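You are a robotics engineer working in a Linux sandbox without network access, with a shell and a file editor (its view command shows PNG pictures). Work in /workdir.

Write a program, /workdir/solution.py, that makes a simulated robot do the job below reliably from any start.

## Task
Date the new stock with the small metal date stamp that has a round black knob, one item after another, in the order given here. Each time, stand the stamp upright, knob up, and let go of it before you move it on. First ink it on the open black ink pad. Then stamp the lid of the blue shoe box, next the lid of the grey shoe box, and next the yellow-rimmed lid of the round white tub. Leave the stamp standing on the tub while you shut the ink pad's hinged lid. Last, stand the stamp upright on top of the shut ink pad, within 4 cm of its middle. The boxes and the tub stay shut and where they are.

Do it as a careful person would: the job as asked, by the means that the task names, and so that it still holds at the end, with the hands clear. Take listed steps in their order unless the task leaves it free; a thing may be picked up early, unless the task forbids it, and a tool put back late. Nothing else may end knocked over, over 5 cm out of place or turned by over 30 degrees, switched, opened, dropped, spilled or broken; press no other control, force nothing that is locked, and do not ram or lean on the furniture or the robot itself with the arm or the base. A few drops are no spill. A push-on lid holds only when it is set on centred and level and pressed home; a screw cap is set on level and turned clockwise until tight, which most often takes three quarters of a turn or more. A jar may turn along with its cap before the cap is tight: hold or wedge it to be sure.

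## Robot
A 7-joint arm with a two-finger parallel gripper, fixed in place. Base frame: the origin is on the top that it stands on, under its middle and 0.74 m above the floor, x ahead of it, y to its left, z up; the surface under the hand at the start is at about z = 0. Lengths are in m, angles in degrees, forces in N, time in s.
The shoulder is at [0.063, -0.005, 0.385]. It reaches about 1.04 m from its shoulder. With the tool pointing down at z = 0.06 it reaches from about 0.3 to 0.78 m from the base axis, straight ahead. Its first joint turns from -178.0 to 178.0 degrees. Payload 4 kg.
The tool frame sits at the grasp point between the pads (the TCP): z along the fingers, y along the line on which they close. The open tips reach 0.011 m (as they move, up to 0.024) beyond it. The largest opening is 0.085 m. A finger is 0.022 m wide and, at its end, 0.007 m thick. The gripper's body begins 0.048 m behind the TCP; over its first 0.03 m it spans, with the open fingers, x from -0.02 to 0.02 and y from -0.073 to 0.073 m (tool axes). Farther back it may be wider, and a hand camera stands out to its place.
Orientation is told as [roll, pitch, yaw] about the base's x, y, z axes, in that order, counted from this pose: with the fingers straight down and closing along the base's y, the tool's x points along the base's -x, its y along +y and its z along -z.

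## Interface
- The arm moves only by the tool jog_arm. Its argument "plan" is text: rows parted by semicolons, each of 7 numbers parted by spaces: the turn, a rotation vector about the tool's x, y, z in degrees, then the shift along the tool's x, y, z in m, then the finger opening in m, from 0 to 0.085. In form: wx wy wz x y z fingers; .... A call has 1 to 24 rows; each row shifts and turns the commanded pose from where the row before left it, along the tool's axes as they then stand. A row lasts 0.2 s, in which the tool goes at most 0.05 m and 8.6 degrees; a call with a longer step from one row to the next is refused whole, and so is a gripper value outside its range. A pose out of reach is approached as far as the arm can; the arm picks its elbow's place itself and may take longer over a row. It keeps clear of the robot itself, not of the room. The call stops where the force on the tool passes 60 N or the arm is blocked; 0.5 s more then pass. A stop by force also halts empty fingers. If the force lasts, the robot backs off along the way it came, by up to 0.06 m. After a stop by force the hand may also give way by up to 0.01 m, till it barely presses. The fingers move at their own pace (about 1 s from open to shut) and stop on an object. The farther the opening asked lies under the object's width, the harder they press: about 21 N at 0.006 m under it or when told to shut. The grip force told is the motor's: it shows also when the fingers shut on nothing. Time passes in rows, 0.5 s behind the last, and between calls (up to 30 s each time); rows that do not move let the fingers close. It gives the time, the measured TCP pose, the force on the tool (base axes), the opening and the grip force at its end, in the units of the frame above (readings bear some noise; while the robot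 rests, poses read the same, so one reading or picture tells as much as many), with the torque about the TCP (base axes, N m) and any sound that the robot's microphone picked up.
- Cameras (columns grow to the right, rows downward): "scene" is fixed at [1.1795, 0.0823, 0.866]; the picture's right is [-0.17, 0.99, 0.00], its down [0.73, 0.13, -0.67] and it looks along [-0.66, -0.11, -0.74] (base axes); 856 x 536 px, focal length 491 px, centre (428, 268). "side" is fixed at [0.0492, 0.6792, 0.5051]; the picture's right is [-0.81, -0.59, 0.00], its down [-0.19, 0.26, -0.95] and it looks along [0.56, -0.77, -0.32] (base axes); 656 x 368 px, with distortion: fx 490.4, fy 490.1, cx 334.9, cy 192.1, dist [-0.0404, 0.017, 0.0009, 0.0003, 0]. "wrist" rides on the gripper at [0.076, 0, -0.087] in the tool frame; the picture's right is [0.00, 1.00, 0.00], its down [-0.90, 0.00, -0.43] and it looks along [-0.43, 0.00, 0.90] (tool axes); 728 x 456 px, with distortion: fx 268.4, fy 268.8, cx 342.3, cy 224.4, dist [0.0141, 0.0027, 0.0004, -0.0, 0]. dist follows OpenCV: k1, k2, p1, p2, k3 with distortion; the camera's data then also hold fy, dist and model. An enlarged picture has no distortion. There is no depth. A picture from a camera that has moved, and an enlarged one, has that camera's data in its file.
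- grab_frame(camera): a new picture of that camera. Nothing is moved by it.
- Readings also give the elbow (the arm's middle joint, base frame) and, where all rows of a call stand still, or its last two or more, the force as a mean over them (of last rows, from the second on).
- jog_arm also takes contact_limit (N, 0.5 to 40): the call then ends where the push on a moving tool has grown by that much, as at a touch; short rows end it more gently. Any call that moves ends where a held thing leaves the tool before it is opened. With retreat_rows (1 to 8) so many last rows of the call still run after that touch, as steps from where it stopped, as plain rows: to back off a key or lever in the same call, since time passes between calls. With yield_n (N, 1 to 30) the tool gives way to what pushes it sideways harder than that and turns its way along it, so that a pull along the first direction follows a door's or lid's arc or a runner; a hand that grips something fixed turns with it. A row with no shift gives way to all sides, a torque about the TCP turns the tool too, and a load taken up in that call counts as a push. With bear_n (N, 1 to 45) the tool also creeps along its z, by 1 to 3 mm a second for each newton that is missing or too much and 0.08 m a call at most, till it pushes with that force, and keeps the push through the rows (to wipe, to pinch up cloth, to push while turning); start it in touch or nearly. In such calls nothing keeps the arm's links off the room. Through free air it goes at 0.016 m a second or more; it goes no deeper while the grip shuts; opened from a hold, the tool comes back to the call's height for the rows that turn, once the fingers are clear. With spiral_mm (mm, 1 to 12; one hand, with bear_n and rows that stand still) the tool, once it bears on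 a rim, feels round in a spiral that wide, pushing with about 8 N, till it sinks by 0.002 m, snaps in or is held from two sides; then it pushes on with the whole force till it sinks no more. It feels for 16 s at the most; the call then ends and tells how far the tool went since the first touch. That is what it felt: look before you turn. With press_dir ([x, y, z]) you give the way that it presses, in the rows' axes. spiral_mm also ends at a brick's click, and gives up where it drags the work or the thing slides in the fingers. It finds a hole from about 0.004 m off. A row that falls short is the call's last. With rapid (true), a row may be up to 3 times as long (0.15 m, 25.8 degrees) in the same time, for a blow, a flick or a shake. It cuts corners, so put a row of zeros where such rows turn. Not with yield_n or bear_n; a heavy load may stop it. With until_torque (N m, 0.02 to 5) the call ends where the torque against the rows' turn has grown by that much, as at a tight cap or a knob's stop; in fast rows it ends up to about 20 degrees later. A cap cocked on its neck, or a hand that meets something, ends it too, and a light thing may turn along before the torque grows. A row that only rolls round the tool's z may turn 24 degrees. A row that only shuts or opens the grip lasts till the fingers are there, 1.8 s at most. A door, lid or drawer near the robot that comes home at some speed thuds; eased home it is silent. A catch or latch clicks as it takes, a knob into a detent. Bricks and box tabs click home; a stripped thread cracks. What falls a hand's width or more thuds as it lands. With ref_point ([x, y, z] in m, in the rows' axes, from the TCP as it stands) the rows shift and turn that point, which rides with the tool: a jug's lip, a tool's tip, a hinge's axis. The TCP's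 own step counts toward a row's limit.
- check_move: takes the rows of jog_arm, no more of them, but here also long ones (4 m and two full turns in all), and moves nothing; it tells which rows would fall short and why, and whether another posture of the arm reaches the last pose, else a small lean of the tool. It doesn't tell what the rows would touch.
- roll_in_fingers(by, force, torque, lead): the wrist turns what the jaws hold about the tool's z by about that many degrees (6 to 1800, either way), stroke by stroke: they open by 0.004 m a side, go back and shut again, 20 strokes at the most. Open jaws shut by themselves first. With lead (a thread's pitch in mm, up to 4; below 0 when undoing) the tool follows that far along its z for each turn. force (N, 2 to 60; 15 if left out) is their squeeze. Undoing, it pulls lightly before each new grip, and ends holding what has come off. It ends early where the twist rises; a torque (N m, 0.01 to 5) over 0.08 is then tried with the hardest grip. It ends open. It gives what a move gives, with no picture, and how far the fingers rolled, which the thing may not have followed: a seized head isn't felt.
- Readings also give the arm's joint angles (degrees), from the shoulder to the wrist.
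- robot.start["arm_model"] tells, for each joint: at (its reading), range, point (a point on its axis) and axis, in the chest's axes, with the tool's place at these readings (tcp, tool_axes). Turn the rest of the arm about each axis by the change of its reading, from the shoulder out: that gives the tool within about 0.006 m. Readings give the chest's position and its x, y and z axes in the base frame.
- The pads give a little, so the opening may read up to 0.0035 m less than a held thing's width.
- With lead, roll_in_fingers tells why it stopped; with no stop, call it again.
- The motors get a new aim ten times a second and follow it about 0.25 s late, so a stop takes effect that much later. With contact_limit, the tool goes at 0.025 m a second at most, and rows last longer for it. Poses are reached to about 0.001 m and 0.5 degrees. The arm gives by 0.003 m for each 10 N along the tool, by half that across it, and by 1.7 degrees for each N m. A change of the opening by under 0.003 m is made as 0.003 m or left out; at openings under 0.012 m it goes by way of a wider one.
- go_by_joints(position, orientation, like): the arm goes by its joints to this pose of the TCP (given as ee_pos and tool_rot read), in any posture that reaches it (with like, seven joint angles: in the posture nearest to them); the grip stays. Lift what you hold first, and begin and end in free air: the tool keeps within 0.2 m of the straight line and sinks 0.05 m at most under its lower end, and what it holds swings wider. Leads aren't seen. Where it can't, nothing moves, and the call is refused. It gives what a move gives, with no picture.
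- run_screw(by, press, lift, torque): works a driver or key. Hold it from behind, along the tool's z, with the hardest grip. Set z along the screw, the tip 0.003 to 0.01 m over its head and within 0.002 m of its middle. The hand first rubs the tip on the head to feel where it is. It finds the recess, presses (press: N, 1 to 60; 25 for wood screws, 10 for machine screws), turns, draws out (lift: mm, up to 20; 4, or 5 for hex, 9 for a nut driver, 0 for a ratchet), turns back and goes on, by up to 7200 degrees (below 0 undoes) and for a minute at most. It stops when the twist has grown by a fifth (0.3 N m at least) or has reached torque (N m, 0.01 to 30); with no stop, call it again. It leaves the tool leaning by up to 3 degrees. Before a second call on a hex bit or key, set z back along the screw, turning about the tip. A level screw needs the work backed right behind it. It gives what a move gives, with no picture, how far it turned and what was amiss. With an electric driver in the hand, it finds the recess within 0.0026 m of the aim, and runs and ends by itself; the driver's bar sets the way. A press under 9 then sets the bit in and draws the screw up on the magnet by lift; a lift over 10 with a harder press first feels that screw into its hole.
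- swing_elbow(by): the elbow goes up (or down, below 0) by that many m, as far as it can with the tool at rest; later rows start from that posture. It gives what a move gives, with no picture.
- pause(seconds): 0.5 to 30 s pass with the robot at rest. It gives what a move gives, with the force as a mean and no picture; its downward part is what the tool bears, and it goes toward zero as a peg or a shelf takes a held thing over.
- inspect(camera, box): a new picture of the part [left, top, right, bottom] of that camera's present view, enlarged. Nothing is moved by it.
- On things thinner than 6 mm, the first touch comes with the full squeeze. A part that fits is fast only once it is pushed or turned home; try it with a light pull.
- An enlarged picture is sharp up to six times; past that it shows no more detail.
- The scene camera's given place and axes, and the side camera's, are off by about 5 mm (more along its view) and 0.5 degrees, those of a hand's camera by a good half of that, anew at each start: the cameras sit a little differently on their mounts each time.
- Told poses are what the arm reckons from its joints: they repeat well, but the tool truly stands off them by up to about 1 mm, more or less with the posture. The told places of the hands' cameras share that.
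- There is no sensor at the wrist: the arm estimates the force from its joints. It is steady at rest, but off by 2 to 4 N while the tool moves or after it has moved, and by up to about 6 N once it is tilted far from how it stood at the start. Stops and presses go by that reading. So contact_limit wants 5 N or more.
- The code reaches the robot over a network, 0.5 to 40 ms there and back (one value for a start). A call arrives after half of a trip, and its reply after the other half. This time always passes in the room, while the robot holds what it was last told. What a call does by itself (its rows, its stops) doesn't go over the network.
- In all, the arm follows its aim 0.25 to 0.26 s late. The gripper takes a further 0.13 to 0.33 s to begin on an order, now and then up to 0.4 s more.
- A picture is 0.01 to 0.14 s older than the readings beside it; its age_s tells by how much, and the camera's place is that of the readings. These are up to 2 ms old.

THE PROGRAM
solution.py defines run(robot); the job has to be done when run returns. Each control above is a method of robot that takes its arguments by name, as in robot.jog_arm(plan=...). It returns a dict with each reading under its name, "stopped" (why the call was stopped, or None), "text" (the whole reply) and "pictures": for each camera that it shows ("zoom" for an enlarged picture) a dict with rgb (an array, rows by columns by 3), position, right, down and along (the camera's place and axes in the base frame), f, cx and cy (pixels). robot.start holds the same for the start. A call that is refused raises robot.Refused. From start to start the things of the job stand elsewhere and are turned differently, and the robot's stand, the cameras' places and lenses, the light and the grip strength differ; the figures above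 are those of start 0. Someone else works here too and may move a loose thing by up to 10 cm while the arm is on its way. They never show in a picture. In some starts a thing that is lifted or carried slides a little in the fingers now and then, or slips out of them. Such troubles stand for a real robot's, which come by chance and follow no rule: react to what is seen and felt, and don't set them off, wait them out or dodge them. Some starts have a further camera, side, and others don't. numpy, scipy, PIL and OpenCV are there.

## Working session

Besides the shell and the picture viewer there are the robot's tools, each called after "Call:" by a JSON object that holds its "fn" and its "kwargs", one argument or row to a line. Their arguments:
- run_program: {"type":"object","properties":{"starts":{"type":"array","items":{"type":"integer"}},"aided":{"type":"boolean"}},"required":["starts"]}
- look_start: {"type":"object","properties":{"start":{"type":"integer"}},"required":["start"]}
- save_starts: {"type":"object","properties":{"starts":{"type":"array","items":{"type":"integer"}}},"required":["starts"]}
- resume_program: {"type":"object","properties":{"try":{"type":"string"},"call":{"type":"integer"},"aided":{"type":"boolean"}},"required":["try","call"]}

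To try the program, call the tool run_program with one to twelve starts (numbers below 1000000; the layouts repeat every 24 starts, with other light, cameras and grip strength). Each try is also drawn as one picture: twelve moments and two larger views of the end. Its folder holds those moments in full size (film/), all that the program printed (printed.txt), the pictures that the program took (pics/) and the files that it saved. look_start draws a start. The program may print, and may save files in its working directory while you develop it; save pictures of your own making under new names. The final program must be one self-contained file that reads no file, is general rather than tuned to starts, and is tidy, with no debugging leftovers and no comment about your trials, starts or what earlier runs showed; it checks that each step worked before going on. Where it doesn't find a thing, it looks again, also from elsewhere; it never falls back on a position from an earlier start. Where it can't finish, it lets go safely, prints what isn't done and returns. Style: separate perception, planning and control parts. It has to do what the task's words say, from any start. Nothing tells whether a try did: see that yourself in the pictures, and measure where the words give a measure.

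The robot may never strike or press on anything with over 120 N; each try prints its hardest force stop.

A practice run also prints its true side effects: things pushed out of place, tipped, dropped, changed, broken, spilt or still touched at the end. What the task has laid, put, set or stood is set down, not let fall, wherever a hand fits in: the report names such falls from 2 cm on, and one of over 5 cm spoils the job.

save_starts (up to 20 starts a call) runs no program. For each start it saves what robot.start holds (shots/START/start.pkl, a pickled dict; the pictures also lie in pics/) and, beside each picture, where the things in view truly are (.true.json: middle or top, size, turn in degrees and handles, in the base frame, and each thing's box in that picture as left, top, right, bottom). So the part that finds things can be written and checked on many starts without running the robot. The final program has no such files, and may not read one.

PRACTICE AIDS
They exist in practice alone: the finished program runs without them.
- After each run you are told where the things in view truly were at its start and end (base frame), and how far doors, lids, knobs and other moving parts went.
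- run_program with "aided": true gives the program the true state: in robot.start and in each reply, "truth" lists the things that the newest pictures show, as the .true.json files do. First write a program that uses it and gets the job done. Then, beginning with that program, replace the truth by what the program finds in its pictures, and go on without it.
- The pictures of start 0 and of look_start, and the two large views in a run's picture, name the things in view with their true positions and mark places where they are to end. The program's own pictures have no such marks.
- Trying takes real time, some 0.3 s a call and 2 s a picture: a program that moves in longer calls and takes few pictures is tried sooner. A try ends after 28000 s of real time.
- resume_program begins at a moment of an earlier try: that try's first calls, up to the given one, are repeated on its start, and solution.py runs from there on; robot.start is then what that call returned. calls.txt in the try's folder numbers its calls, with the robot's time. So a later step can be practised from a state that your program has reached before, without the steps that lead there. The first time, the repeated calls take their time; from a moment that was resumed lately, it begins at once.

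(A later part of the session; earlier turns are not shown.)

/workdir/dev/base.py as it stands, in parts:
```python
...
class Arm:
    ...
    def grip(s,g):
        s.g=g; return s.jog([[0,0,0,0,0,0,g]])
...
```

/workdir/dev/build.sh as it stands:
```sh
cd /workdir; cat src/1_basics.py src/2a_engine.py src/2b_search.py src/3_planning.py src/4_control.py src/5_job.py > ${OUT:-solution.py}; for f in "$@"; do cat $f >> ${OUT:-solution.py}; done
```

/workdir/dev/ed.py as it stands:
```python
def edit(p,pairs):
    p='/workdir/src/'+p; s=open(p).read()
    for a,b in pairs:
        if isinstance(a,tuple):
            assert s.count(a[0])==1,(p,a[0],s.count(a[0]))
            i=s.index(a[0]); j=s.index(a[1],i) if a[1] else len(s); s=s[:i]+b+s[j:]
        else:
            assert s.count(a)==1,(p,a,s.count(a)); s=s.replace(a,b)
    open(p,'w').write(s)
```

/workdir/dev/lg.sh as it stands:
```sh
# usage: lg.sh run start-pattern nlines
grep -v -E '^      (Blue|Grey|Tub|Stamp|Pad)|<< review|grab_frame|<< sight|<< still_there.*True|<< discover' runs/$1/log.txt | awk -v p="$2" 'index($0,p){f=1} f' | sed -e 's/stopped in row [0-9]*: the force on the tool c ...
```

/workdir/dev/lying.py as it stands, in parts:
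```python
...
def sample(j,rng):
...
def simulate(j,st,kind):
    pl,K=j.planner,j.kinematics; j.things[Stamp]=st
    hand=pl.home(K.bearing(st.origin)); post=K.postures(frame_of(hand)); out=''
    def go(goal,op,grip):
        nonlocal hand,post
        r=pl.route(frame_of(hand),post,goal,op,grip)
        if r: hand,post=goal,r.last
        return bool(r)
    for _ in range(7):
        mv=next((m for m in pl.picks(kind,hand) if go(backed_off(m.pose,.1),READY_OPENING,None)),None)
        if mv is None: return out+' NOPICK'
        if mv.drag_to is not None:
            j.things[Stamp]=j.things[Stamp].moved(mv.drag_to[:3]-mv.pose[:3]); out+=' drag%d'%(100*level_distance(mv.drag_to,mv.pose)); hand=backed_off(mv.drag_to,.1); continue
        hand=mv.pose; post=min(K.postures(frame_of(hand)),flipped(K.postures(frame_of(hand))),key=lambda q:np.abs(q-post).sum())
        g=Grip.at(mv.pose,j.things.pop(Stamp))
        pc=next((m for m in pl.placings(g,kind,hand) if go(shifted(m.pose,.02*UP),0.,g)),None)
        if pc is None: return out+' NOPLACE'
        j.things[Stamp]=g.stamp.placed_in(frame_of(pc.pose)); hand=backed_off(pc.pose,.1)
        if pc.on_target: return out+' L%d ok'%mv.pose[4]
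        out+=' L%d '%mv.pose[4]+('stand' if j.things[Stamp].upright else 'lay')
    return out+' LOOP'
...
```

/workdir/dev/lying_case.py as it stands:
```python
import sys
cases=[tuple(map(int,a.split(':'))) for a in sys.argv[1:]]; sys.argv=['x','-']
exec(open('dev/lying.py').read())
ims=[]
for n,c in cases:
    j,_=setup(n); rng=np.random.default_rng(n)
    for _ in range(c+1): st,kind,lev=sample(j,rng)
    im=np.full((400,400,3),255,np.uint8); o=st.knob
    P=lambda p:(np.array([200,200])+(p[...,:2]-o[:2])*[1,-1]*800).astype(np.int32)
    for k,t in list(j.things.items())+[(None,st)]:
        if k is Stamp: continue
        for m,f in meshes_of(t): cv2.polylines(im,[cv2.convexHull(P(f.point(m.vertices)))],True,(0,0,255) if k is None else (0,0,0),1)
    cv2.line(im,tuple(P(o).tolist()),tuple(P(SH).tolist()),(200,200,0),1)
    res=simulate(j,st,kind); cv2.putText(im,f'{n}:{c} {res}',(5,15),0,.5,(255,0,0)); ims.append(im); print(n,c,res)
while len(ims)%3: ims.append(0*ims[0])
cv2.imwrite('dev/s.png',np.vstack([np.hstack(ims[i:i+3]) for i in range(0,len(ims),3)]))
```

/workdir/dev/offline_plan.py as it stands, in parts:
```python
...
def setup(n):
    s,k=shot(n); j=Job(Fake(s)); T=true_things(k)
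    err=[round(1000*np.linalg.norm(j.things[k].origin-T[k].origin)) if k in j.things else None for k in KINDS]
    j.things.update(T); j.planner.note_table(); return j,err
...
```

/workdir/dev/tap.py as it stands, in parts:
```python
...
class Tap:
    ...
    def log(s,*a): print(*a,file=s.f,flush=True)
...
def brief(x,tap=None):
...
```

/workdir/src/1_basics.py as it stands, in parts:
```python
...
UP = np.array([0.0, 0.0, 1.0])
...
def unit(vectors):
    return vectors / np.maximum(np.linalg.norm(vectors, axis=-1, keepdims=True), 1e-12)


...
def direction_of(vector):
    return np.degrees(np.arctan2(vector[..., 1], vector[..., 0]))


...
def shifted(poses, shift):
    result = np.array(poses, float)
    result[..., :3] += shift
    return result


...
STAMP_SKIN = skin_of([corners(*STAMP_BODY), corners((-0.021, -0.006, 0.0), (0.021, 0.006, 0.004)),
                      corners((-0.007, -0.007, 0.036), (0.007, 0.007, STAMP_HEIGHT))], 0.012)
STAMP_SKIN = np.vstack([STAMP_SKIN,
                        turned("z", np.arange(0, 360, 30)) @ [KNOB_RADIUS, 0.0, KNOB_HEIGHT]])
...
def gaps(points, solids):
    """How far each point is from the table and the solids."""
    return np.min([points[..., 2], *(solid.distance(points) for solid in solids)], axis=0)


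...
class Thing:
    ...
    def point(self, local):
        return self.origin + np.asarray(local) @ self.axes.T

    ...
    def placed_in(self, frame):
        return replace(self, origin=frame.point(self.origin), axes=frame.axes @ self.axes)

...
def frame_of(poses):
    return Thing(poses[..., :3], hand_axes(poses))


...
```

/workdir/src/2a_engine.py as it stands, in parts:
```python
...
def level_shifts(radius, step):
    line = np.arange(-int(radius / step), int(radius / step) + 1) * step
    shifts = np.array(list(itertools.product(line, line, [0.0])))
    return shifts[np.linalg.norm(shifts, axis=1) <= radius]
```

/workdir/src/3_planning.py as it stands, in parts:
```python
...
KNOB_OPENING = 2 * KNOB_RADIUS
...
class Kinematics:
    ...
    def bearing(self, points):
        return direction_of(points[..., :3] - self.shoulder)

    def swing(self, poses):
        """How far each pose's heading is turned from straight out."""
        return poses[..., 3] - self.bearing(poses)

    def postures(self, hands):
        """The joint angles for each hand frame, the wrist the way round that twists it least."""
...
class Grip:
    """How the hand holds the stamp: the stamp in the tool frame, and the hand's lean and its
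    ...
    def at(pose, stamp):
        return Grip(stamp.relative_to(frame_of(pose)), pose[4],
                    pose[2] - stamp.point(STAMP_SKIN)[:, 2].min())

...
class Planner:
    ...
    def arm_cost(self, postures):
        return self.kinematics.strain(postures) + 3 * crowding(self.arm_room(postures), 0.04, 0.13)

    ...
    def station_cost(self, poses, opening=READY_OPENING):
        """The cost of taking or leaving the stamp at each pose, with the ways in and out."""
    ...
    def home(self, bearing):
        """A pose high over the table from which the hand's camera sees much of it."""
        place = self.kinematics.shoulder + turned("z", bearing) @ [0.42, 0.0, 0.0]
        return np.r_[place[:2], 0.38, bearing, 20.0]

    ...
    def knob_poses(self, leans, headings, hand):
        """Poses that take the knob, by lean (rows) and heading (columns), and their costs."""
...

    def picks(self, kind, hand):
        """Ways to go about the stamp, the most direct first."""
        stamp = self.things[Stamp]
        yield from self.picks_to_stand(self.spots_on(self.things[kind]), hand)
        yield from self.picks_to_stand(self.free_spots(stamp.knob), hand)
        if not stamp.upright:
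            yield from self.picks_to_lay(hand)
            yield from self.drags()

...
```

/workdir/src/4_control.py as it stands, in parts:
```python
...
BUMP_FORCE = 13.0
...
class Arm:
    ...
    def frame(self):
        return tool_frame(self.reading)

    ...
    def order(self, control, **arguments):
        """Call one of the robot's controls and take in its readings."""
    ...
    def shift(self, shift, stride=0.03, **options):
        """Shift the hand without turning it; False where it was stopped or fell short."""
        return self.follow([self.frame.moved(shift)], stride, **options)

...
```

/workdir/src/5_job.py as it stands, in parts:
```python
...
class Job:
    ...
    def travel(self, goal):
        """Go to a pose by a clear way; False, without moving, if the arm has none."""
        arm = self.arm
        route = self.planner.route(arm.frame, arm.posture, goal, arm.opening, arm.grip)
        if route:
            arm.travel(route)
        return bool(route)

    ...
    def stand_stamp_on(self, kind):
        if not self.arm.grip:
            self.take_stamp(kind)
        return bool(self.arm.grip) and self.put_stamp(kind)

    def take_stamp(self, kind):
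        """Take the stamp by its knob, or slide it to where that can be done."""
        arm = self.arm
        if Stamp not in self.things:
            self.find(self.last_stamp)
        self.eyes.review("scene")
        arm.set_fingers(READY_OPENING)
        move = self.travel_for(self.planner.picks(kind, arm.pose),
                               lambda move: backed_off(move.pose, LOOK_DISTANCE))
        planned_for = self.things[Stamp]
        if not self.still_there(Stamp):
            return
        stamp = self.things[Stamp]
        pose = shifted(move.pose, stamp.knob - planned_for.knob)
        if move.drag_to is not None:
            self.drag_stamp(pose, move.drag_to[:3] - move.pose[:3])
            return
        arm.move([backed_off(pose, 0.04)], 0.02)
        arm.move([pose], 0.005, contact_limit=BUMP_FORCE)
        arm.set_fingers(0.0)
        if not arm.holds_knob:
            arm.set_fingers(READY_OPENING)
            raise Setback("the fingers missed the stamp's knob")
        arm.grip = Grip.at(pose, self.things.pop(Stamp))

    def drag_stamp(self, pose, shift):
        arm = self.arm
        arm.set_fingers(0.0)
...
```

View /workdir/dev/s.png

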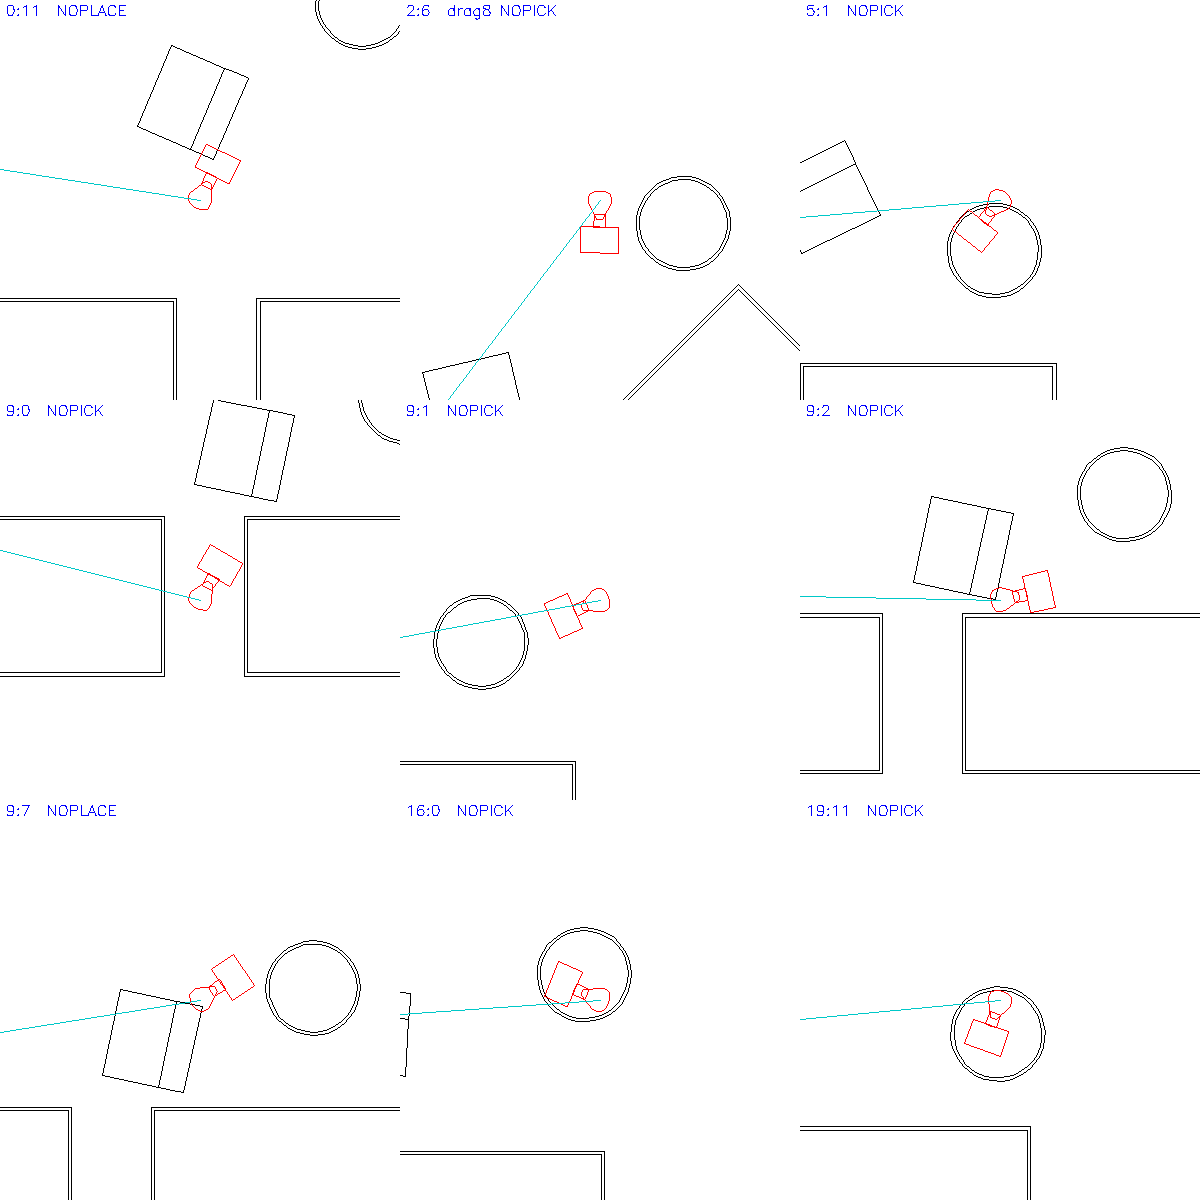

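```bash
cd /workdir; cat > /tmp/d.py <<'E'
import sys
sys.argv=['x','-']
exec(open('dev/lying.py').read())
np.set_printoptions(precision=1,suppress=True,linewidth=220)
for n,c in [(16,0),(19,11),(9,1),(9,0)]:
    j,_=setup(n); rng=np.random.default_rng(n)
    for _ in range(c+1): st,kind,lev=sample(j,rng)
    pl,K=j.planner,j.kinematics; j.things[Stamp]=st; hand=pl.home(K.bearing(st.origin))
    skews=np.tile(np.arange(-60.,61,15),2); H=direction_of(st.axes[:,2])+skews+np.repeat([0,180.],9)
    L=np.arange(-10,91,10.)
    cost,poses=pl.knob_poses(L,H,hand); f=poses.reshape(-1,5)
    print(n,c,'swing',K.swing(poses[0]).round())
    arm=np.isfinite(pl.arm_cost(K.postures(frame_of(f)))).reshape(cost.shape)
    sc=np.isfinite(pl.station_cost(poses))
    for l,a,s,k in zip(L,arm,sc,cost): print('%4d'%l,''.join('.' if not x else 'w' if not y else 'b' if not np.isfinite(z) else 'O' for x,y,z in zip(a,s,k)))
E
OMP_NUM_THREADS=1 python3 /tmp/d.py
```

```text
16 0 swing [ -87.  -72.  -57.  -42.  -27.  -13.    2.   17.   32.   92.  107.  122.  137.  152.  167. -178. -162. -147.]
 -10 ..................
   0 ..................
  10 ..................
  20 ..................
  30 ..................
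  40 ..................
  50 ..................
  60 .....bb...........
  70 .....bbb..........
  80 .....bbb..........
  90 .....ww...........
19 11 swing [   5.   20.   35.   50.   65.   80.   95.  110.  125. -175. -160. -145. -130. -115. -100.  -85.  -70.  -55.]
 -10 ..................
   0 ..................
  10 ..................
  20 ..................
  30 O.................
  40 bbb...............
  50 bbb...............
  60 bbb...............
  70 bbb...............
  80 bbw...............
  90 www...............
9 1 swing [ -47.  -32.  -17.   -2.   13.   28.   43.   58.   73.  133.  148.  163.  178. -167. -152. -137. -122. -107.]
 -10 ..................
   0 ..................
  10 ..................
  20 ..................
  30 ..................
  40 ..................
  50 ..................
  60 ...ww.............
  70 ...ww.............
  80 ...w..............
  90 ..................
9 0 swing [-167. -152. -137. -122. -107.  -92.  -77.  -62.  -47.   13.   28.   43.   58.   73.   88.  103.  118.  133.]
 -10 wwwwwwwwwwwwwwwwww
   0 .wwwwwwwwwwwwwwwww
  10 .wwwwwwwwwwwwwwwww
  20 .wwwwwwwwwwwwwwwww
  30 .wwwwwwwwwwwwwwwww
  40 ...wwwwwwwwwwwwwww
  50 ....wwwwwwwwwwwww.
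  60 ....wwwwwwwwwwww..
  70 .....wwwwwww..w...
  80 .....wwwww....w...
  90 ......www.........
```

```bash
cd /workdir; cat > /tmp/e.py <<'E'
exec(open('dev/ed.py').read())
edit('3_planning.py',[('''    def picks(self, kind, hand):''','''    def way_out(self, hand, grip):
        """A small shift after which a stamp that lay against something can be lifted past it."""
        solids, shifts = self.solids(Stamp), level_shifts(0.04, 0.008)
        load = grip.stamp.placed_in(hand).point(STAMP_SKIN)
        column = np.vstack([load + lift * UP for lift in np.arange(0.015, 0.13, 0.015)])
        worth = gaps(column + shifts[:, None], solids).min(axis=1).clip(max=0.012)
        for points in (load, hand.point(np.vstack(self.skins[KNOB_OPENING]))):
            least = min(gaps(points + 0.005 * UP, solids).min(), 0.004) - 0.001
            for share in (0.5, 1.0):
                moved = points + 0.005 * UP + share * shifts[:, None]
                worth[gaps(moved, solids).min(axis=1) < least] = -np.inf
        return shifts[np.argmax(worth - 0.1 * np.linalg.norm(shifts, axis=1))] + 0.005 * UP

    def picks(self, kind, hand):''')])
edit('5_job.py',[('''        arm.grip = Grip.at(pose, self.things.pop(Stamp))
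''','''        arm.grip = Grip.at(pose, self.things.pop(Stamp))
        if not stamp.upright:
            arm.shift(self.planner.way_out(arm.frame, arm.grip), 0.005, contact_limit=BUMP_FORCE)
''')])
E
python3 /tmp/e.py
python3 - <<'E'
s=open('/workdir/dev/lying.py').read()
s=s.replace("        pc=next((m","        if not st.upright: hand=shifted(hand,pl.way_out(frame_of(hand),g))\n        pc=next((m")
open('/workdir/dev/lying.py','w').write(s)
E
OMP_NUM_THREADS=1 python3 dev/lying_case.py 0:11 9:7
cat > dev/drop.py <<'E'

DROPS=4
def _steps(self):
    arm=self.arm; robot=arm.robot; rng=np.random.default_rng(int(abs(robot.start['pictures']['scene']['position'][0])*1e6)%100000+SEED); order=[Pad,BlueBox,GreyBox,Tub,Pad]
    def make(i):
        state={}
        def work():
            kind=order[i+1]
            if not state:
                if not arm.grip:
                    self.take_stamp(kind); return False
                T=self.things; a,b=T[order[i]].origin,T[kind].origin
                for _ in range(60):
                    p=a+(b-a)*rng.uniform(.1,.9)+np.r_[rng.normal(0,.02,2),0]
                    pose=np.r_[p[:2],rng.uniform(.235,.27),self.kinematics.bearing(p)+rng.uniform(-50,50),arm.grip.lean+rng.uniform(-25,25)]
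                    if np.isfinite(self.planner.cost(pose[None],KNOB_OPENING,self.planner.solids())[0]) and self.travel(pose): break
                state['t']=arm.reading['clock']; v=arm.frame.axes.T@unit(b-a)*.015
                robot.jog_arm(plan='; '.join('0 0 0 %.4f %.4f %.4f 0.04'%tuple(v) for _ in range(5)))
                robot.log('DROP',i,np.round(pose,3).tolist())
                arm.order(robot.jog_arm,plan='0 0 0 0 0 0 0')
            done=self.stand_stamp_on(kind)
            if done: print('   OK',kind.__name__,'after %.0f s'%(arm.reading['clock']-state['t']),'call',robot.n)
            return done
        return work
    return [('survey',self.survey)]+[('drop%d'%k,make(int(rng.integers(4)))) for k in range(DROPS)]
Job.steps=_steps
ROUNDS_PER_STEP=12
def extra_traces(trace,tap):
    f=Job.find
    def find(self,last):
        f(self,last)
        if isinstance(last,Stamp): print('   found',brief(self.things[Stamp],tap),'call',tap.n)
    Job.find=find
E
echo "SEED=0" > dev/seed.py; bash dev/build.sh dev/tap.py dev/seed.py dev/drop.py
```

```text
0 11  L30 ok
9 7  L0 lay L-10 ok
```

Call:
{"fn": "run_program", "kwargs": {
  "starts": [0,1,2,4,6,9],
  "aided": true
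}}

```text
start 0: the program ran to its end; ended at 527 s after 309 calls; force stops 0; side effects: dater was dropped, not set down; picture: runs/012_start0/film.png
truly, at the start (base frame, m): date stamp middle [0.336, -0.033, 0.041], turned 72.0 degrees; ink pad middle [0.565, 0.048, 0.007], turned -113.0 degrees; box lid middle [0.82, -0.303, 0.102], turned 180.0 degrees; box lid middle [0.4, -0.303, 0.102], turned 180.0 degrees; lid middle [0.792, 0.167, 0.106], turned 119.0 degrees; ink pad lid middle [0.615, 0.027, 0.04], turned to 110.1 degrees (shut 0.0, open 180.0)
truly, at the end (base frame, m): date stamp middle [0.556, 0.051, 0.054], turned 71.0 degrees; ink pad middle [0.565, 0.048, 0.007], turned -112.0 degrees; box lid middle [0.82, -0.305, 0.102], turned -180.0 degrees; box lid middle [0.4, -0.303, 0.102], turned 180.0 degrees; lid middle [0.792, 0.167, 0.106], turned 119.0 degrees; ink pad lid middle [0.616, 0.027, 0.04], turned to 110.6 degrees (shut 0.0, open 180.0); soda crystals tub middle [0.792, 0.167, 0.054], turned 119.0 degrees; shoe box middle [0.82, -0.305, 0.058], turned -180.0 degrees
truly, parts that move: ink pad lid turns from 0 (shut) to 180 (open) degrees: 110.1 at the start, 110.1 to 110.6 on the way, 110.6 at the end
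   found Stamp([0.477, -0.309, 0.151] yaw 122 tilt 106 dir 132 ERR [2, 0, -2] tyaw 133.0 ttilt 104) call 33
   OK GreyBox after 131 s call 91
   found Stamp([0.47, -0.144, 0.024] yaw -46 tilt 90 dir 179 ERR [0, 0, 0] tyaw 179.0 ttilt 90) call 118
NOTE 146 257.8 ['stopped in row 6: the held thing left the tool; the commanded pose is now the measured one']
SETBACK 146 257.8 travel_for the stamp has left the fingers
   found Stamp([0.736, -0.117, 0.013] yaw 137 tilt 88 dir 47 ERR [0, 1, 0] tyaw 137.0 ttilt 88) call 157
   OK Tub after 143 s call 195
   found Stamp([0.667, -0.179, 0.024] yaw -114 tilt 90 dir 111 ERR [0, 1, 0] tyaw -69.0 ttilt 90) call 225
   OK BlueBox after 65 s call 250
   found Stamp([0.442, -0.146, 0.013] yaw -156 tilt 88 dir 114 ERR [1, 0, 0] tyaw 23.0 ttilt 88) call 279
   OK Pad after 67 s call 307
calls 308 pics 67 clock 527.0 cpu 69 {'take_stamp': 12, 'put_stamp': 8, 'drag_stamp': 0, 'find': 6, 'shut_pad': 0, 'go_home': 1}

start 1: the program ran to its end; ended at 265 s after 131 calls; force stops 0; side effects: dater tipped; dater was dropped, not set down; picture: runs/012_start1/film.png
truly, at the start (base frame, m): date stamp middle [0.367, -0.021, 0.041], turned 172.0 degrees; ink pad middle [0.459, 0.209, 0.007], turned 116.0 degrees; box lid middle [0.82, -0.277, 0.102], turned 180.0 degrees; box lid middle [0.4, -0.277, 0.102], turned 180.0 degrees; lid middle [0.677, -0.047, 0.106], turned 155.0 degrees; ink pad lid middle [0.41, 0.185, 0.04], turned to 110.1 degrees (shut 0.0, open 180.0); soda crystals tub middle [0.677, -0.047, 0.054], turned 155.0 degrees; shoe box middle [0.4, -0.277, 0.058], turned 180.0 degrees
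truly, at the end (base frame, m): date stamp middle [0.364, 0.217, 0.02], turned -97.0 degrees; ink pad middle [0.455, 0.207, 0.007], turned 116.0 degrees; box lid middle [0.82, -0.277, 0.102], turned 180.0 degrees; box lid middle [0.4, -0.277, 0.102], turned 180.0 degrees; lid middle [0.677, -0.047, 0.106], turned 155.0 degrees; ink pad lid middle [0.389, 0.175, 0.002], turned to 180.0 degrees (shut 0.0, open 180.0)
truly, parts that move: ink pad lid turns from 0 (shut) to 180 (open) degrees: 110.1 at the start, 110.1 to 180 on the way, 180 at the end
MOVED 38.9 ink pad [0.459, 0.209, 0.007] [0.455, 0.207, 0.007] 116.0 116.0
   found Stamp([-0.265, 0.372, 0.062] yaw -173 tilt 129 dir -169 ERR [-660, 149, 16] tyaw -97.0 ttilt 90) call 108
SETBACK 114 254.7 travel_for there is no way to reach it
SETBACK 116 255.9 travel_for there is no way to reach it
SETBACK 118 257.1 travel_for there is no way to reach it
SETBACK 120 258.3 travel_for there is no way to reach it
SETBACK 122 259.4 travel_for there is no way to reach it
SETBACK 124 260.6 travel_for there is no way to reach it
SETBACK 126 261.8 travel_for there is no way to reach it
SETBACK 128 262.9 travel_for there is no way to reach it
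SETBACK 130 264.1 travel_for there is no way to reach it
Not done: drop0, drop1, drop2, drop3 (there is no way to reach it).
calls 131 pics 48 clock 265.4 cpu 61 {'take_stamp': 11, 'put_stamp': 0, 'drag_stamp': 0, 'find': 1, 'shut_pad': 0, 'go_home': 10}

start 2: the program ran to its end; ended at 429 s after 224 calls; force stops 0; side effects: dater tipped; dater was dropped, not set down; picture: runs/012_start2/film.png
truly, at the start (base frame, m): date stamp middle [0.411, 0.31, 0.041], turned -179.0 degrees; ink pad middle [0.438, 0.469, 0.007], turned -167.0 degrees; box lid middle [0.729, 0.418, 0.102], turned -135.0 degrees; box lid middle [0.432, 0.121, 0.102], turned -135.0 degrees; lid middle [0.702, 0.678, 0.106], turned -57.0 degrees; ink pad lid middle [0.45, 0.416, 0.04], turned to 110.1 degrees (shut 0.0, open 180.0)
truly, at the end (base frame, m): date stamp middle [0.572, 0.475, 0.014], turned -132.0 degrees; ink pad middle [0.438, 0.469, 0.007], turned -167.0 degrees; box lid middle [0.731, 0.416, 0.102], turned -134.0 degrees; box lid middle [0.432, 0.121, 0.102], turned -135.0 degrees; lid middle [0.702, 0.678, 0.106], turned -57.0 degrees; ink pad lid middle [0.45, 0.416, 0.04], turned to 110.1 degrees (shut 0.0, open 180.0); shoe box middle [0.731, 0.416, 0.058], turned -134.0 degrees; soda crystals tub middle [0.702, 0.678, 0.054], turned -57.0 degrees; shoe box middle [0.432, 0.121, 0.058], turned -135.0 degrees
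truly, parts that move: ink pad lid turns from 0 (shut) to 180 (open) degrees: 110.1 at the start, 110.1 to 110.1 on the way, 110.1 at the end
   found Stamp([0.553, 0.406, 0.013] yaw -158 tilt 88 dir 112 ERR [4, 3, 0] tyaw -158.0 ttilt 88) call 45
   found Stamp([0.552, 0.407, 0.013] yaw -158 tilt 88 dir 112 ERR [3, 3, 0] tyaw -158.0 ttilt 88) call 71
   found Stamp([0.55, 0.406, 0.013] yaw -158 tilt 88 dir 112 ERR [3, 4, 0] tyaw -158.0 ttilt 88) call 95
   found Stamp([0.55, 0.405, 0.013] yaw -158 tilt 88 dir 112 ERR [4, 3, 0] tyaw -158.0 ttilt 88) call 121
   found Stamp([0.545, 0.405, 0.013] yaw -156 tilt 88 dir 114 ERR [-1, 4, 0] tyaw -157.0 ttilt 88) call 145
   found Stamp([0.559, 0.416, 0.013] yaw -141 tilt 88 dir 129 ERR [3, 4, 0] tyaw -141.0 ttilt 88) call 179
   found Stamp([0.557, 0.415, 0.013] yaw -142 tilt 88 dir 128 ERR [3, 4, 0] tyaw -142.0 ttilt 88) call 205
SETBACK 214 410.3 drag_stamp the fingertips missed the stamp
Not done: drop0, drop1, drop2, drop3 (the fingertips missed the stamp).
calls 224 pics 57 clock 428.6 cpu 77 {'take_stamp': 11, 'put_stamp': 0, 'drag_stamp': 7, 'find': 7, 'shut_pad': 0, 'go_home': 1}

start 4: the program ran to its end; ended at 419 s after 260 calls; force stops 0; side effects: dater tipped; dater was dropped, not set down; picture: runs/012_start4/film.png
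truly, at the start (base frame, m): date stamp middle [0.331, 0.026, 0.041], turned 80.0 degrees; ink pad middle [0.663, 0.068, 0.007], turned 24.0 degrees; box lid middle [0.82, -0.291, 0.102], turned -180.0 degrees; box lid middle [0.4, -0.291, 0.102], turned -180.0 degrees; lid middle [0.958, -0.027, 0.106], turned 14.0 degrees; ink pad lid middle [0.641, 0.118, 0.04], turned to 110.1 degrees (shut 0.0, open 180.0)
truly, at the end (base frame, m): date stamp middle [0.978, -0.166, 0.014], turned -138.0 degrees; ink pad middle [0.663, 0.068, 0.007], turned 24.0 degrees; box lid middle [0.819, -0.293, 0.102], turned -180.0 degrees; box lid middle [0.4, -0.291, 0.102], turned -180.0 degrees; lid middle [0.958, -0.027, 0.106], turned 14.0 degrees; ink pad lid middle [0.641, 0.118, 0.04], turned to 110.2 degrees (shut 0.0, open 180.0)
truly, parts that move: ink pad lid turns from 0 (shut) to 180 (open) degrees: 110.1 at the start, 110.1 to 110.2 on the way, 110.2 at the end
NOTE 21 35.8 ['stopped: the held thing left the tool; the commanded pose is now the measured one']
   found Stamp([0.305, -0.074, 0.013] yaw 73 tilt 88 dir -17 ERR [2, -1, 0] tyaw -107.0 ttilt 88) call 32
   found Stamp([0.61, -0.131, 0.013] yaw -164 tilt 88 dir 106 ERR [0, -1, 0] tyaw -164.0 ttilt 88) call 61
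   OK Pad after 57 s call 84
   found Stamp([0.805, -0.122, 0.024] yaw 25 tilt 90 dir -110 ERR [0, -6, 2] tyaw -110.0 ttilt 104) call 131
   found Stamp([0.808, -0.112, 0.028] yaw 27 tilt 90 dir -108 ERR [1, 0, 4] tyaw -107.0 ttilt 90) call 156
   found Stamp([0.798, -0.089, 0.013] yaw -94 tilt 88 dir 176 ERR [1, -1, 0] tyaw 86.0 ttilt 88) call 179
   OK Tub after 213 s call 214
NOTE 224 384.2 ['heard: thud', 'stopped in row 3: the held thing left the tool; the commanded pose is now the measured one']
   found Stamp([1.005, -0.195, 0.013] yaw -138 tilt 88 dir 132 ERR [0, 1, 0] tyaw -138.0 ttilt 88) call 235
SETBACK 239 408.7 travel_for there is no way to reach it
SETBACK 241 409.7 travel_for there is no way to reach it
SETBACK 243 410.8 travel_for there is no way to reach it
SETBACK 245 411.8 travel_for there is no way to reach it
SETBACK 247 412.8 travel_for there is no way to reach it
SETBACK 249 413.8 travel_for there is no way to reach it
SETBACK 251 414.8 travel_for there is no way to reach it
SETBACK 253 415.8 travel_for there is no way to reach it
SETBACK 255 416.8 travel_for there is no way to reach it
SETBACK 257 417.8 travel_for there is no way to reach it
Not done: drop2, drop3 (there is no way to reach it).
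calls 258 pics 71 clock 419.1 cpu 76 {'take_stamp': 18, 'put_stamp': 2, 'drag_stamp': 2, 'find': 7, 'shut_pad': 0, 'go_home': 11}

start 6: the program ran to its end; ended at 167 s after 88 calls; force stops 0; side effects: dater tipped; dater was dropped, not set down; picture: runs/012_start6/film.png
truly, at the start (base frame, m): date stamp middle [0.326, 0.24, 0.041], turned -114.0 degrees; ink pad middle [0.52, 0.215, 0.007], turned 164.0 degrees; box lid middle [0.82, -0.047, 0.102], turned 180.0 degrees; box lid middle [0.4, -0.047, 0.102], turned 180.0 degrees; lid middle [0.673, 0.187, 0.106], turned 69.0 degrees; ink pad lid middle [0.505, 0.162, 0.04], turned to 110.1 degrees (shut 0.0, open 180.0)
truly, at the end (base frame, m): date stamp middle [0.488, 0.089, 0.014], turned -9.0 degrees; ink pad middle [0.52, 0.215, 0.007], turned 164.0 degrees; box lid middle [0.82, -0.047, 0.102], turned 180.0 degrees; box lid middle [0.4, -0.051, 0.102], turned 179.0 degrees; lid middle [0.673, 0.187, 0.106], turned 69.0 degrees; ink pad lid middle [0.504, 0.158, 0.037], turned to 118.2 degrees (shut 0.0, open 180.0)
truly, parts that move: ink pad lid turns from 0 (shut) to 180 (open) degrees: 110.1 at the start, 110.1 to 118.2 on the way, 118.2 at the end
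MOVED 36.4 box1 [0.4, -0.047, 0.102] [0.4, -0.051, 0.102] 180.0 179.0
   found Stamp([0.543, 0.152, 0.081] yaw -2 tilt 41 dir 137 ERR [35, 82, 98] tyaw -9.0 ttilt 88) call 62
SETBACK 73 152.7 travel_for there is no way to reach it
SETBACK 75 154.5 travel_for there is no way to reach it
SETBACK 77 156.4 travel_for there is no way to reach it
SETBACK 79 158.3 travel_for there is no way to reach it
SETBACK 81 160.2 travel_for there is no way to reach it
SETBACK 83 162.0 travel_for there is no way to reach it
SETBACK 85 163.9 travel_for there is no way to reach it
SETBACK 87 165.8 travel_for there is no way to reach it
Not done: drop0, drop1, drop2, drop3 (there is no way to reach it).
calls 88 pics 33 clock 167.1 cpu 48 {'take_stamp': 11, 'put_stamp': 0, 'drag_stamp': 0, 'find': 1, 'shut_pad': 0, 'go_home': 9}

start 9: the program ran to its end; ended at 239 s after 130 calls; force stops 0; side effects: dater tipped; picture: runs/012_start9/film.png
truly, at the start (base frame, m): date stamp middle [0.356, 0.154, 0.041], turned 137.0 degrees; ink pad middle [0.645, 0.058, 0.007], turned -102.0 degrees; box lid middle [0.82, -0.128, 0.102], turned 180.0 degrees; box lid middle [0.4, -0.128, 0.102], turned 180.0 degrees; lid middle [0.862, 0.121, 0.106], turned 81.0 degrees; ink pad lid middle [0.698, 0.046, 0.04], turned to 110.1 degrees (shut 0.0, open 180.0); shoe box middle [0.4, -0.128, 0.058], turned 180.0 degrees
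truly, at the end (base frame, m): date stamp middle [0.546, 0.119, 0.024], turned 103.0 degrees; ink pad middle [0.645, 0.058, 0.007], turned -102.0 degrees; box lid middle [0.82, -0.128, 0.102], turned 180.0 degrees; box lid middle [0.4, -0.128, 0.102], turned 180.0 degrees; lid middle [0.862, 0.121, 0.106], turned 81.0 degrees; ink pad lid middle [0.698, 0.046, 0.04], turned to 110.1 degrees (shut 0.0, open 180.0); shoe box middle [0.4, -0.128, 0.058], turned 180.0 degrees; soda crystals tub middle [0.862, 0.121, 0.054], turned 81.0 degrees; shoe box middle [0.82, -0.128, 0.058], turned 180.0 degrees
truly, parts that move: ink pad lid turns from 0 (shut) to 180 (open) degrees: 110.1 at the start, 110.1 to 110.1 on the way, 110.1 at the end
   found Stamp([0.785, -0.137, 0.15] yaw 4 tilt 104 dir -2 ERR [2, -1, -2] tyaw -2.0 ttilt 104) call 35
   found Stamp([0.714, -0.116, 0.144] yaw 133 tilt 90 dir -2 ERR [3, -1, 1] tyaw -2.0 ttilt 90) call 55
SETBACK 70 116.9 set_down the stamp did not come to rest where it should
SETBACK 75 126.7 set_down the stamp did not come to rest where it should
SETBACK 81 139.2 set_down the stamp did not come to rest where it should
SETBACK 86 148.4 set_down the stamp did not come to rest where it should
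SETBACK 91 156.7 set_down the stamp did not come to rest where it should
SETBACK 97 168.0 set_down the stamp did not come to rest where it should
SETBACK 102 178.3 set_down the stamp did not come to rest where it should
SETBACK 107 188.9 set_down the stamp did not come to rest where it should
SETBACK 114 206.9 set_down the stamp did not come to rest where it should
Not done: drop0, drop1, drop2, drop3 (the stamp did not come to rest where it should).
SETBACK 120 220.5 set_down the stamp did not come to rest where it should
SETBACK 125 230.8 set_down the stamp did not come to rest where it should
NOTE 126 232.9 ['stopped in row 3: the held thing left the tool; the commanded pose is now the measured one']
calls 130 pics 21 clock 239.1 cpu 31 {'take_stamp': 3, 'put_stamp': 11, 'drag_stamp': 1, 'find': 2, 'shut_pad': 0, 'go_home': 1}
```

```bash
cd /workdir; W=200 bash dev/lg.sh 012_start9 "DROP" 110 | grep -v "^<< cand"
```

```text
DROP 1 [0.759,-0.134,0.269,6.317,2.564]
   26 jog 45.8 [0.6838,-0.1347,0.2688] [-0.1,2.7,-173.9] 0.0 [-13,50,0,55,-1,73,19] [0,-2,2]  
>> recover()
   27 jog 47.4 [0.6838,-0.1347,0.2688] [-0.1,2.7,-173.9] 0.052 [-13,50,0,55,-1,73,19] [0,-2,2]  
   28 pau 49.4 [0.6838,-0.1347,0.2688] [-0.1,2.7,-173.9] 0.052 [-13,50,0,55,-1,73,19] [0,-2,2]  
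<< recover -> None  0.0s
>> take_stamp(GreyBox)
>> find(Stamp([0.711,-0.132,0.204] yaw 177 tilt 23 dir -174))
   29 jog 50.7 [0.6838,-0.1347,0.2688] [-0.1,2.7,-173.9] 0.0848 [-13,50,0,55,-1,73,19] [0,-2,2]  
   30 go_ 52.4 [0.6607,-0.1296,0.3841] [0.1,10.0,167.9] 0.0848 [-12,36,1,60,0,74,0] [-1,-2,2]  
>> examine(Stamp([0.782,-0.138,0.144] yaw 134 tilt 90 dir -1))
   34 go_ 60.1 [0.7928,-0.1284,0.245] [0.0,20.2,170.0] 0.0848 [-10,54,1,55,-1,52,0] [-1,-1,4]  
   35 inspect {'camera': 'wrist','box': [230,64,452,286]}
<< measure(Stamp([0.782,-0.138,0.144] yaw 134 tilt 90 dir -1)) -> [0.682,Stamp([0.785,-0.137,0.15] yaw 4 tilt 104 dir -2 ERR [2,-1,-2] tyaw -2.0 ttilt 104)]  1.9s
<< examine -> [0.682,Stamp([0.785,-0.137,0.15] yaw 4 tilt 104 dir -2 ERR [2,-1,-2] tyaw -2.0 ttilt 104)]  2.0s
<< find -> None  7.9s
   37 jog 63.5 [0.7925,-0.1285,0.2452] [0.0,20.2,170.0] 0.052 [-10,54,1,55,-1,51,0] [-2,-1,4]  
   38 go_ 65.4 [0.7831,-0.1335,0.2952] [0.2,14.9,169.7] 0.052 [-10,55,1,42,-1,69,0] [1,-2,1]  
<< travel_for(..) -> Move([0.808,-0.138,0.199,-10.466,15.0] [0.731,-0.118,0.199,-10.466,15.0] False)  0.3s
   39 inspect {'camera': 'wrist','box': [244,66,422,243]}
<< measure(Stamp([0.785,-0.137,0.15] yaw 4 tilt 104 dir -2)) -> [0.441,Stamp([0.784,-0.137,0.15] yaw 3 tilt 104 dir -2 ERR [1,-1,-2] tyaw -2.0 ttilt 104)]  1.8s
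>> drag_stamp([0.808,-0.138,0.199,-10.466,15.0],[-0.077,0.02,0.0])
   40 jog 68.9 [0.7833,-0.1334,0.2954] [0.2,14.9,169.8] 0.0 [-10,55,1,42,-1,69,0] [1,-2,2]  
   41 jog 70.2 [0.797,-0.1364,0.2366] [-0.3,15.0,169.1] 0.0 [-10,59,1,43,-1,63,0] [1,-2,3]  
   42 jog 72.2 [0.8084,-0.1382,0.2118] [0.3,15.0,169.8] 0.0 [-10,63,1,40,-1,63,1] [-2,-2,4]  
   43 jog 74.2 [0.8092,-0.1382,0.1968] [0.3,15.2,169.8] 0.0 [-10,63,1,41,-1,60,1] [-1,-2,5] TOUCH
   44 jog 75.7 [0.8103,-0.1384,0.1964] [0.3,15.4,169.8] 0.0 [-10,63,1,41,-1,60,1] [-2,-2,10]  
   45 jog 78.0 [0.7353,-0.1182,0.1936] [0.2,15.9,169.7] 0.0 [-10,51,1,69,-1,44,0] [4,-1,10]  
   46 jog 80.0 [0.7066,-0.1127,0.2839] [0.2,15.4,169.7] 0.0 [-9,42,1,70,0,53,0] [-1,-1,3]  
   47 pau 81.3 [0.7066,-0.1127,0.2835] [0.2,15.4,169.7] 0.0 [-9,42,1,70,0,53,0] [-1,-1,3]  
   48 jog 82.2 [0.7084,-0.1141,0.2903] [-0.1,15.9,169.7] 0.0 [-10,42,1,69,-1,53,0] [-1,-1,3]  
<< drag_stamp -> None  0.0s
<< take_stamp -> None  10.1s
>> take_stamp(GreyBox)
>> find(Stamp([0.707,-0.116,0.15] yaw 3 tilt 104 dir -2))
   49 jog 84.3 [0.7084,-0.1142,0.2898] [-0.1,15.8,169.7] 0.0848 [-10,42,1,69,-1,53,0] [-1,-2,3]  
   50 go_ 85.5 [0.6974,-0.1061,0.2937] [-0.3,19.9,170.5] 0.0848 [-10,38,0,78,-1,45,1] [-1,-1,3]  
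>> examine(Stamp([0.713,-0.117,0.144] yaw 133 tilt 90 dir -2))
   54 go_ 92.6 [0.7246,-0.1098,0.2454] [-0.3,19.9,170.5] 0.0848 [-10,44,0,75,-1,42,1] [-1,-1,4]  
   55 inspect {'camera': 'wrist','box': [230,64,452,286]}
<< measure(Stamp([0.713,-0.117,0.144] yaw 133 tilt 90 dir -2)) -> [0.632,Stamp([0.714,-0.116,0.144] yaw 133 tilt 90 dir -2 ERR [3,-1,1] tyaw -2.0 ttilt 90)]  0.8s
<< examine -> [0.632,Stamp([0.714,-0.116,0.144] yaw 133 tilt 90 dir -2 ERR [3,-1,1] tyaw -2.0 ttilt 90)]  0.9s
<< find -> None  6.9s
   57 jog 95.2 [0.7241,-0.1097,0.2453] [-0.3,19.9,170.5] 0.052 [-10,44,0,75,-1,41,1] [-1,-2,3]  
   58 go_ 97.5 [0.7519,-0.1122,0.2493] [-0.5,15.0,166.8] 0.052 [-9,50,0,59,1,56,-4] [-2,0,4]  
   59 go_ 99.0 [0.7668,-0.1133,0.2551] [0.0,10.1,162.7] 0.052 [-8,57,2,43,0,70,-8] [-2,-1,2]  
<< travel_for(..) -> Move([0.783,-0.119,0.157,-17.372,10.0] None False)  0.9s
   60 inspect {'camera': 'wrist','box': [234,97,449,311]}
<< measure(Stamp([0.714,-0.116,0.144] yaw 133 tilt 90 dir -2)) -> [0.674,Stamp([0.715,-0.116,0.144] yaw 133 tilt 90 dir -2 ERR [3,-1,1] tyaw -2.0 ttilt 90)]  0.8s
   61 jog 101.1 [0.7764,-0.1167,0.196] [0.0,10.1,162.7] 0.052 [-8,61,2,44,0,64,-8] [-2,-1,1]  
   62 jog 103.4 [0.7845,-0.1188,0.1573] [0.0,10.2,162.7] 0.052 [-8,65,2,43,0,62,-8] [0,-2,3]  
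   63 jog 104.7 [0.7839,-0.1193,0.1575] [0.1,9.7,162.7] 0.0304 [-8,65,2,42,0,62,-8] [0,0,3]  
   64 jog 105.7 [0.7842,-0.1192,0.1626] [0.1,9.7,162.7] 0.0304 [-8,65,2,42,0,63,-8] [-1,-3,0]  
<< take_stamp -> None  8.9s
>> put_stamp(GreyBox)
   65 jog 107.1 [0.784,-0.1191,0.207] [0.1,9.7,162.7] 0.0304 [-8,63,2,39,0,69,-8] [0,-4,1]  
   66 go_ 109.1 [0.7247,-0.0006,0.2104] [0.1,9.7,175.0] 0.0304 [0,51,-1,64,2,55,-6] [0,-3,2]  
   67 go_ 110.9 [0.6187,0.0909,0.2106] [0.0,9.6,-173.5] 0.0304 [9,39,0,89,1,42,-4] [-2,-2,2]  
   68 go_ 112.7 [0.4796,0.1399,0.2072] [-0.2,10.0,-161.6] 0.0304 [17,28,-2,114,1,28,-1] [-2,-2,3]  
   69 jog 114.5 [0.48,0.1396,0.0566] [0.0,10.0,-161.6] 0.0304 [18,48,0,118,2,4,-1] [-1,-2,3]  
<< travel_for(..) -> [Move([0.48,0.14,0.037,18.41,10.0] None False),[0.48,0.14,0.057,18.41,10.0]]  0.3s
>> set_down([0.48,0.14,0.037,18.41,10.0])
   70 jog 116.9 [0.4815,0.1399,0.0274] [0.0,10.0,-161.6] 0.0304 [18,52,0,117,2,0,-1] [-1,-2,3] TOUCH
<< set_down RAISED Setback('the stamp did not come to rest where it should')
<< put_stamp RAISED Setback('the stamp did not come to rest where it should')
>> recover()
   71 jog 119.2 [0.481,0.1393,0.0676] [0.0,10.0,-161.6] 0.0304 [18,46,0,118,2,6,-1] [-1,-1,2]  
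<< recover -> None  0.0s
>> put_stamp(GreyBox)
   72 jog 120.3 [0.4806,0.1399,0.0874] [0.0,10.0,-161.6] 0.0304 [18,44,0,118,2,8,-1] [-1,-1,1]  
   73 go_ 123.3 [0.4801,0.1402,0.0871] [0.1,10.0,-141.7] 0.0304 [16,44,0,117,-20,10,42] [-2,0,2]  
   74 jog 124.2 [0.4795,0.1399,0.0564] [0.1,10.0,-141.7] 0.0304 [14,48,-2,117,-20,6,43] [-3,0,3]  
<< travel_for(..) -> [Move([0.48,0.14,0.037,38.41,10.0] None False),[0.48,0.14,0.057,38.41,10.0]]  0.1s
>> set_down([0.48,0.14,0.037,38.41,10.0])
   75 jog 126.7 [0.4796,0.1403,0.0276] [0.1,10.0,-141.7] 0.0304 [13,53,-4,117,-20,2,43] [-2,0,2] TOUCH
<< set_down RAISED Setback('the stamp did not come to rest where it should')
<< put_stamp RAISED Setback('the stamp did not come to rest where it should')
>> recover()
   76 jog 129.0 [0.4802,0.1396,0.0676] [0.1,10.0,-141.7] 0.0304 [14,47,-2,117,-19,7,42] [0,-1,1]  
<< recover -> None  0.0s
>> put_stamp(GreyBox)
   77 jog 130.1 [0.4799,0.1402,0.0865] [0.1,10.0,-141.7] 0.0304 [15,44,-1,117,-19,10,41] [-1,-2,-1]  
   78 go_ 132.9 [0.4766,0.1385,0.0853] [0.1,8.5,-161.7] 0.0304 [18,44,0,117,-1,10,1] [-1,-2,1]  
   79 go_ 135.7 [0.4803,0.1399,0.0873] [0.0,9.9,178.7] 0.0304 [21,44,1,117,18,10,-40] [0,-2,2]  
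   80 jog 136.9 [0.48,0.1397,0.0563] [0.0,9.9,178.2] 0.0304 [23,48,3,117,18,6,-41] [-1,-1,3]  
<< travel_for(..) -> [Move([0.48,0.14,0.037,-1.59,10.0] None False),[0.48,0.14,0.057,-1.59,10.0]]  0.2s
>> set_down([0.48,0.14,0.037,-1.59,10.0])
   81 jog 139.2 [0.4796,0.1405,0.0275] [0.0,9.9,178.2] 0.0304 [24,52,4,117,18,2,-41] [-2,-1,3] TOUCH
<< set_down RAISED Setback('the stamp did not come to rest where it should')
<< put_stamp RAISED Setback('the stamp did not come to rest where it should')
>> recover()
   82 jog 141.6 [0.4793,0.1401,0.0674] [0.0,9.9,178.2] 0.0304 [23,46,2,118,17,7,-40] [-2,0,0]  
<< recover -> None  0.0s
>> put_stamp(GreyBox)
   83 jog 142.6 [0.4796,0.1402,0.0716] [0.0,9.9,178.2] 0.0304 [22,46,2,117,17,8,-40] [0,-2,2]  
   84 go_ 145.0 [0.4799,0.1402,0.0719] [0.0,9.8,158.6] 0.0304 [24,46,1,115,27,13,-71] [-1,0,3]  
   85 jog 145.9 [0.4801,0.1399,0.0564] [-0.1,10.3,158.1] 0.0304 [26,48,4,116,27,10,-72] [0,-1,2]  
<< travel_for(..) -> [Move([0.48,0.14,0.037,-21.59,10.0] None False),[0.48,0.14,0.057,-21.59,10.0]]  0.1s
>> set_down([0.48,0.14,0.037,-21.59,10.0])
   86 jog 148.4 [0.4802,0.1398,0.0275] [-0.1,10.3,158.1] 0.0304 [28,53,6,115,27,6,-73] [-2,-2,2] TOUCH
<< set_down RAISED Setback('the stamp did not come to rest where it should')
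<< put_stamp RAISED Setback('the stamp did not come to rest where it should')
>> recover()
   87 jog 150.8 [0.4802,0.1397,0.0679] [-0.1,10.3,158.1] 0.0304 [25,47,3,116,26,11,-71] [-2,0,1]  
<< recover -> None  0.0s
>> put_stamp(GreyBox)
   88 jog 151.8 [0.4805,0.1397,0.0864] [-0.1,10.3,158.1] 0.0304 [24,44,2,116,26,14,-70] [0,0,0]  
   89 go_ 153.5 [0.4802,0.1405,0.0872] [-0.2,10.0,138.4] 0.0304 [26,45,1,112,24,20,-89] [1,-1,3]  
```

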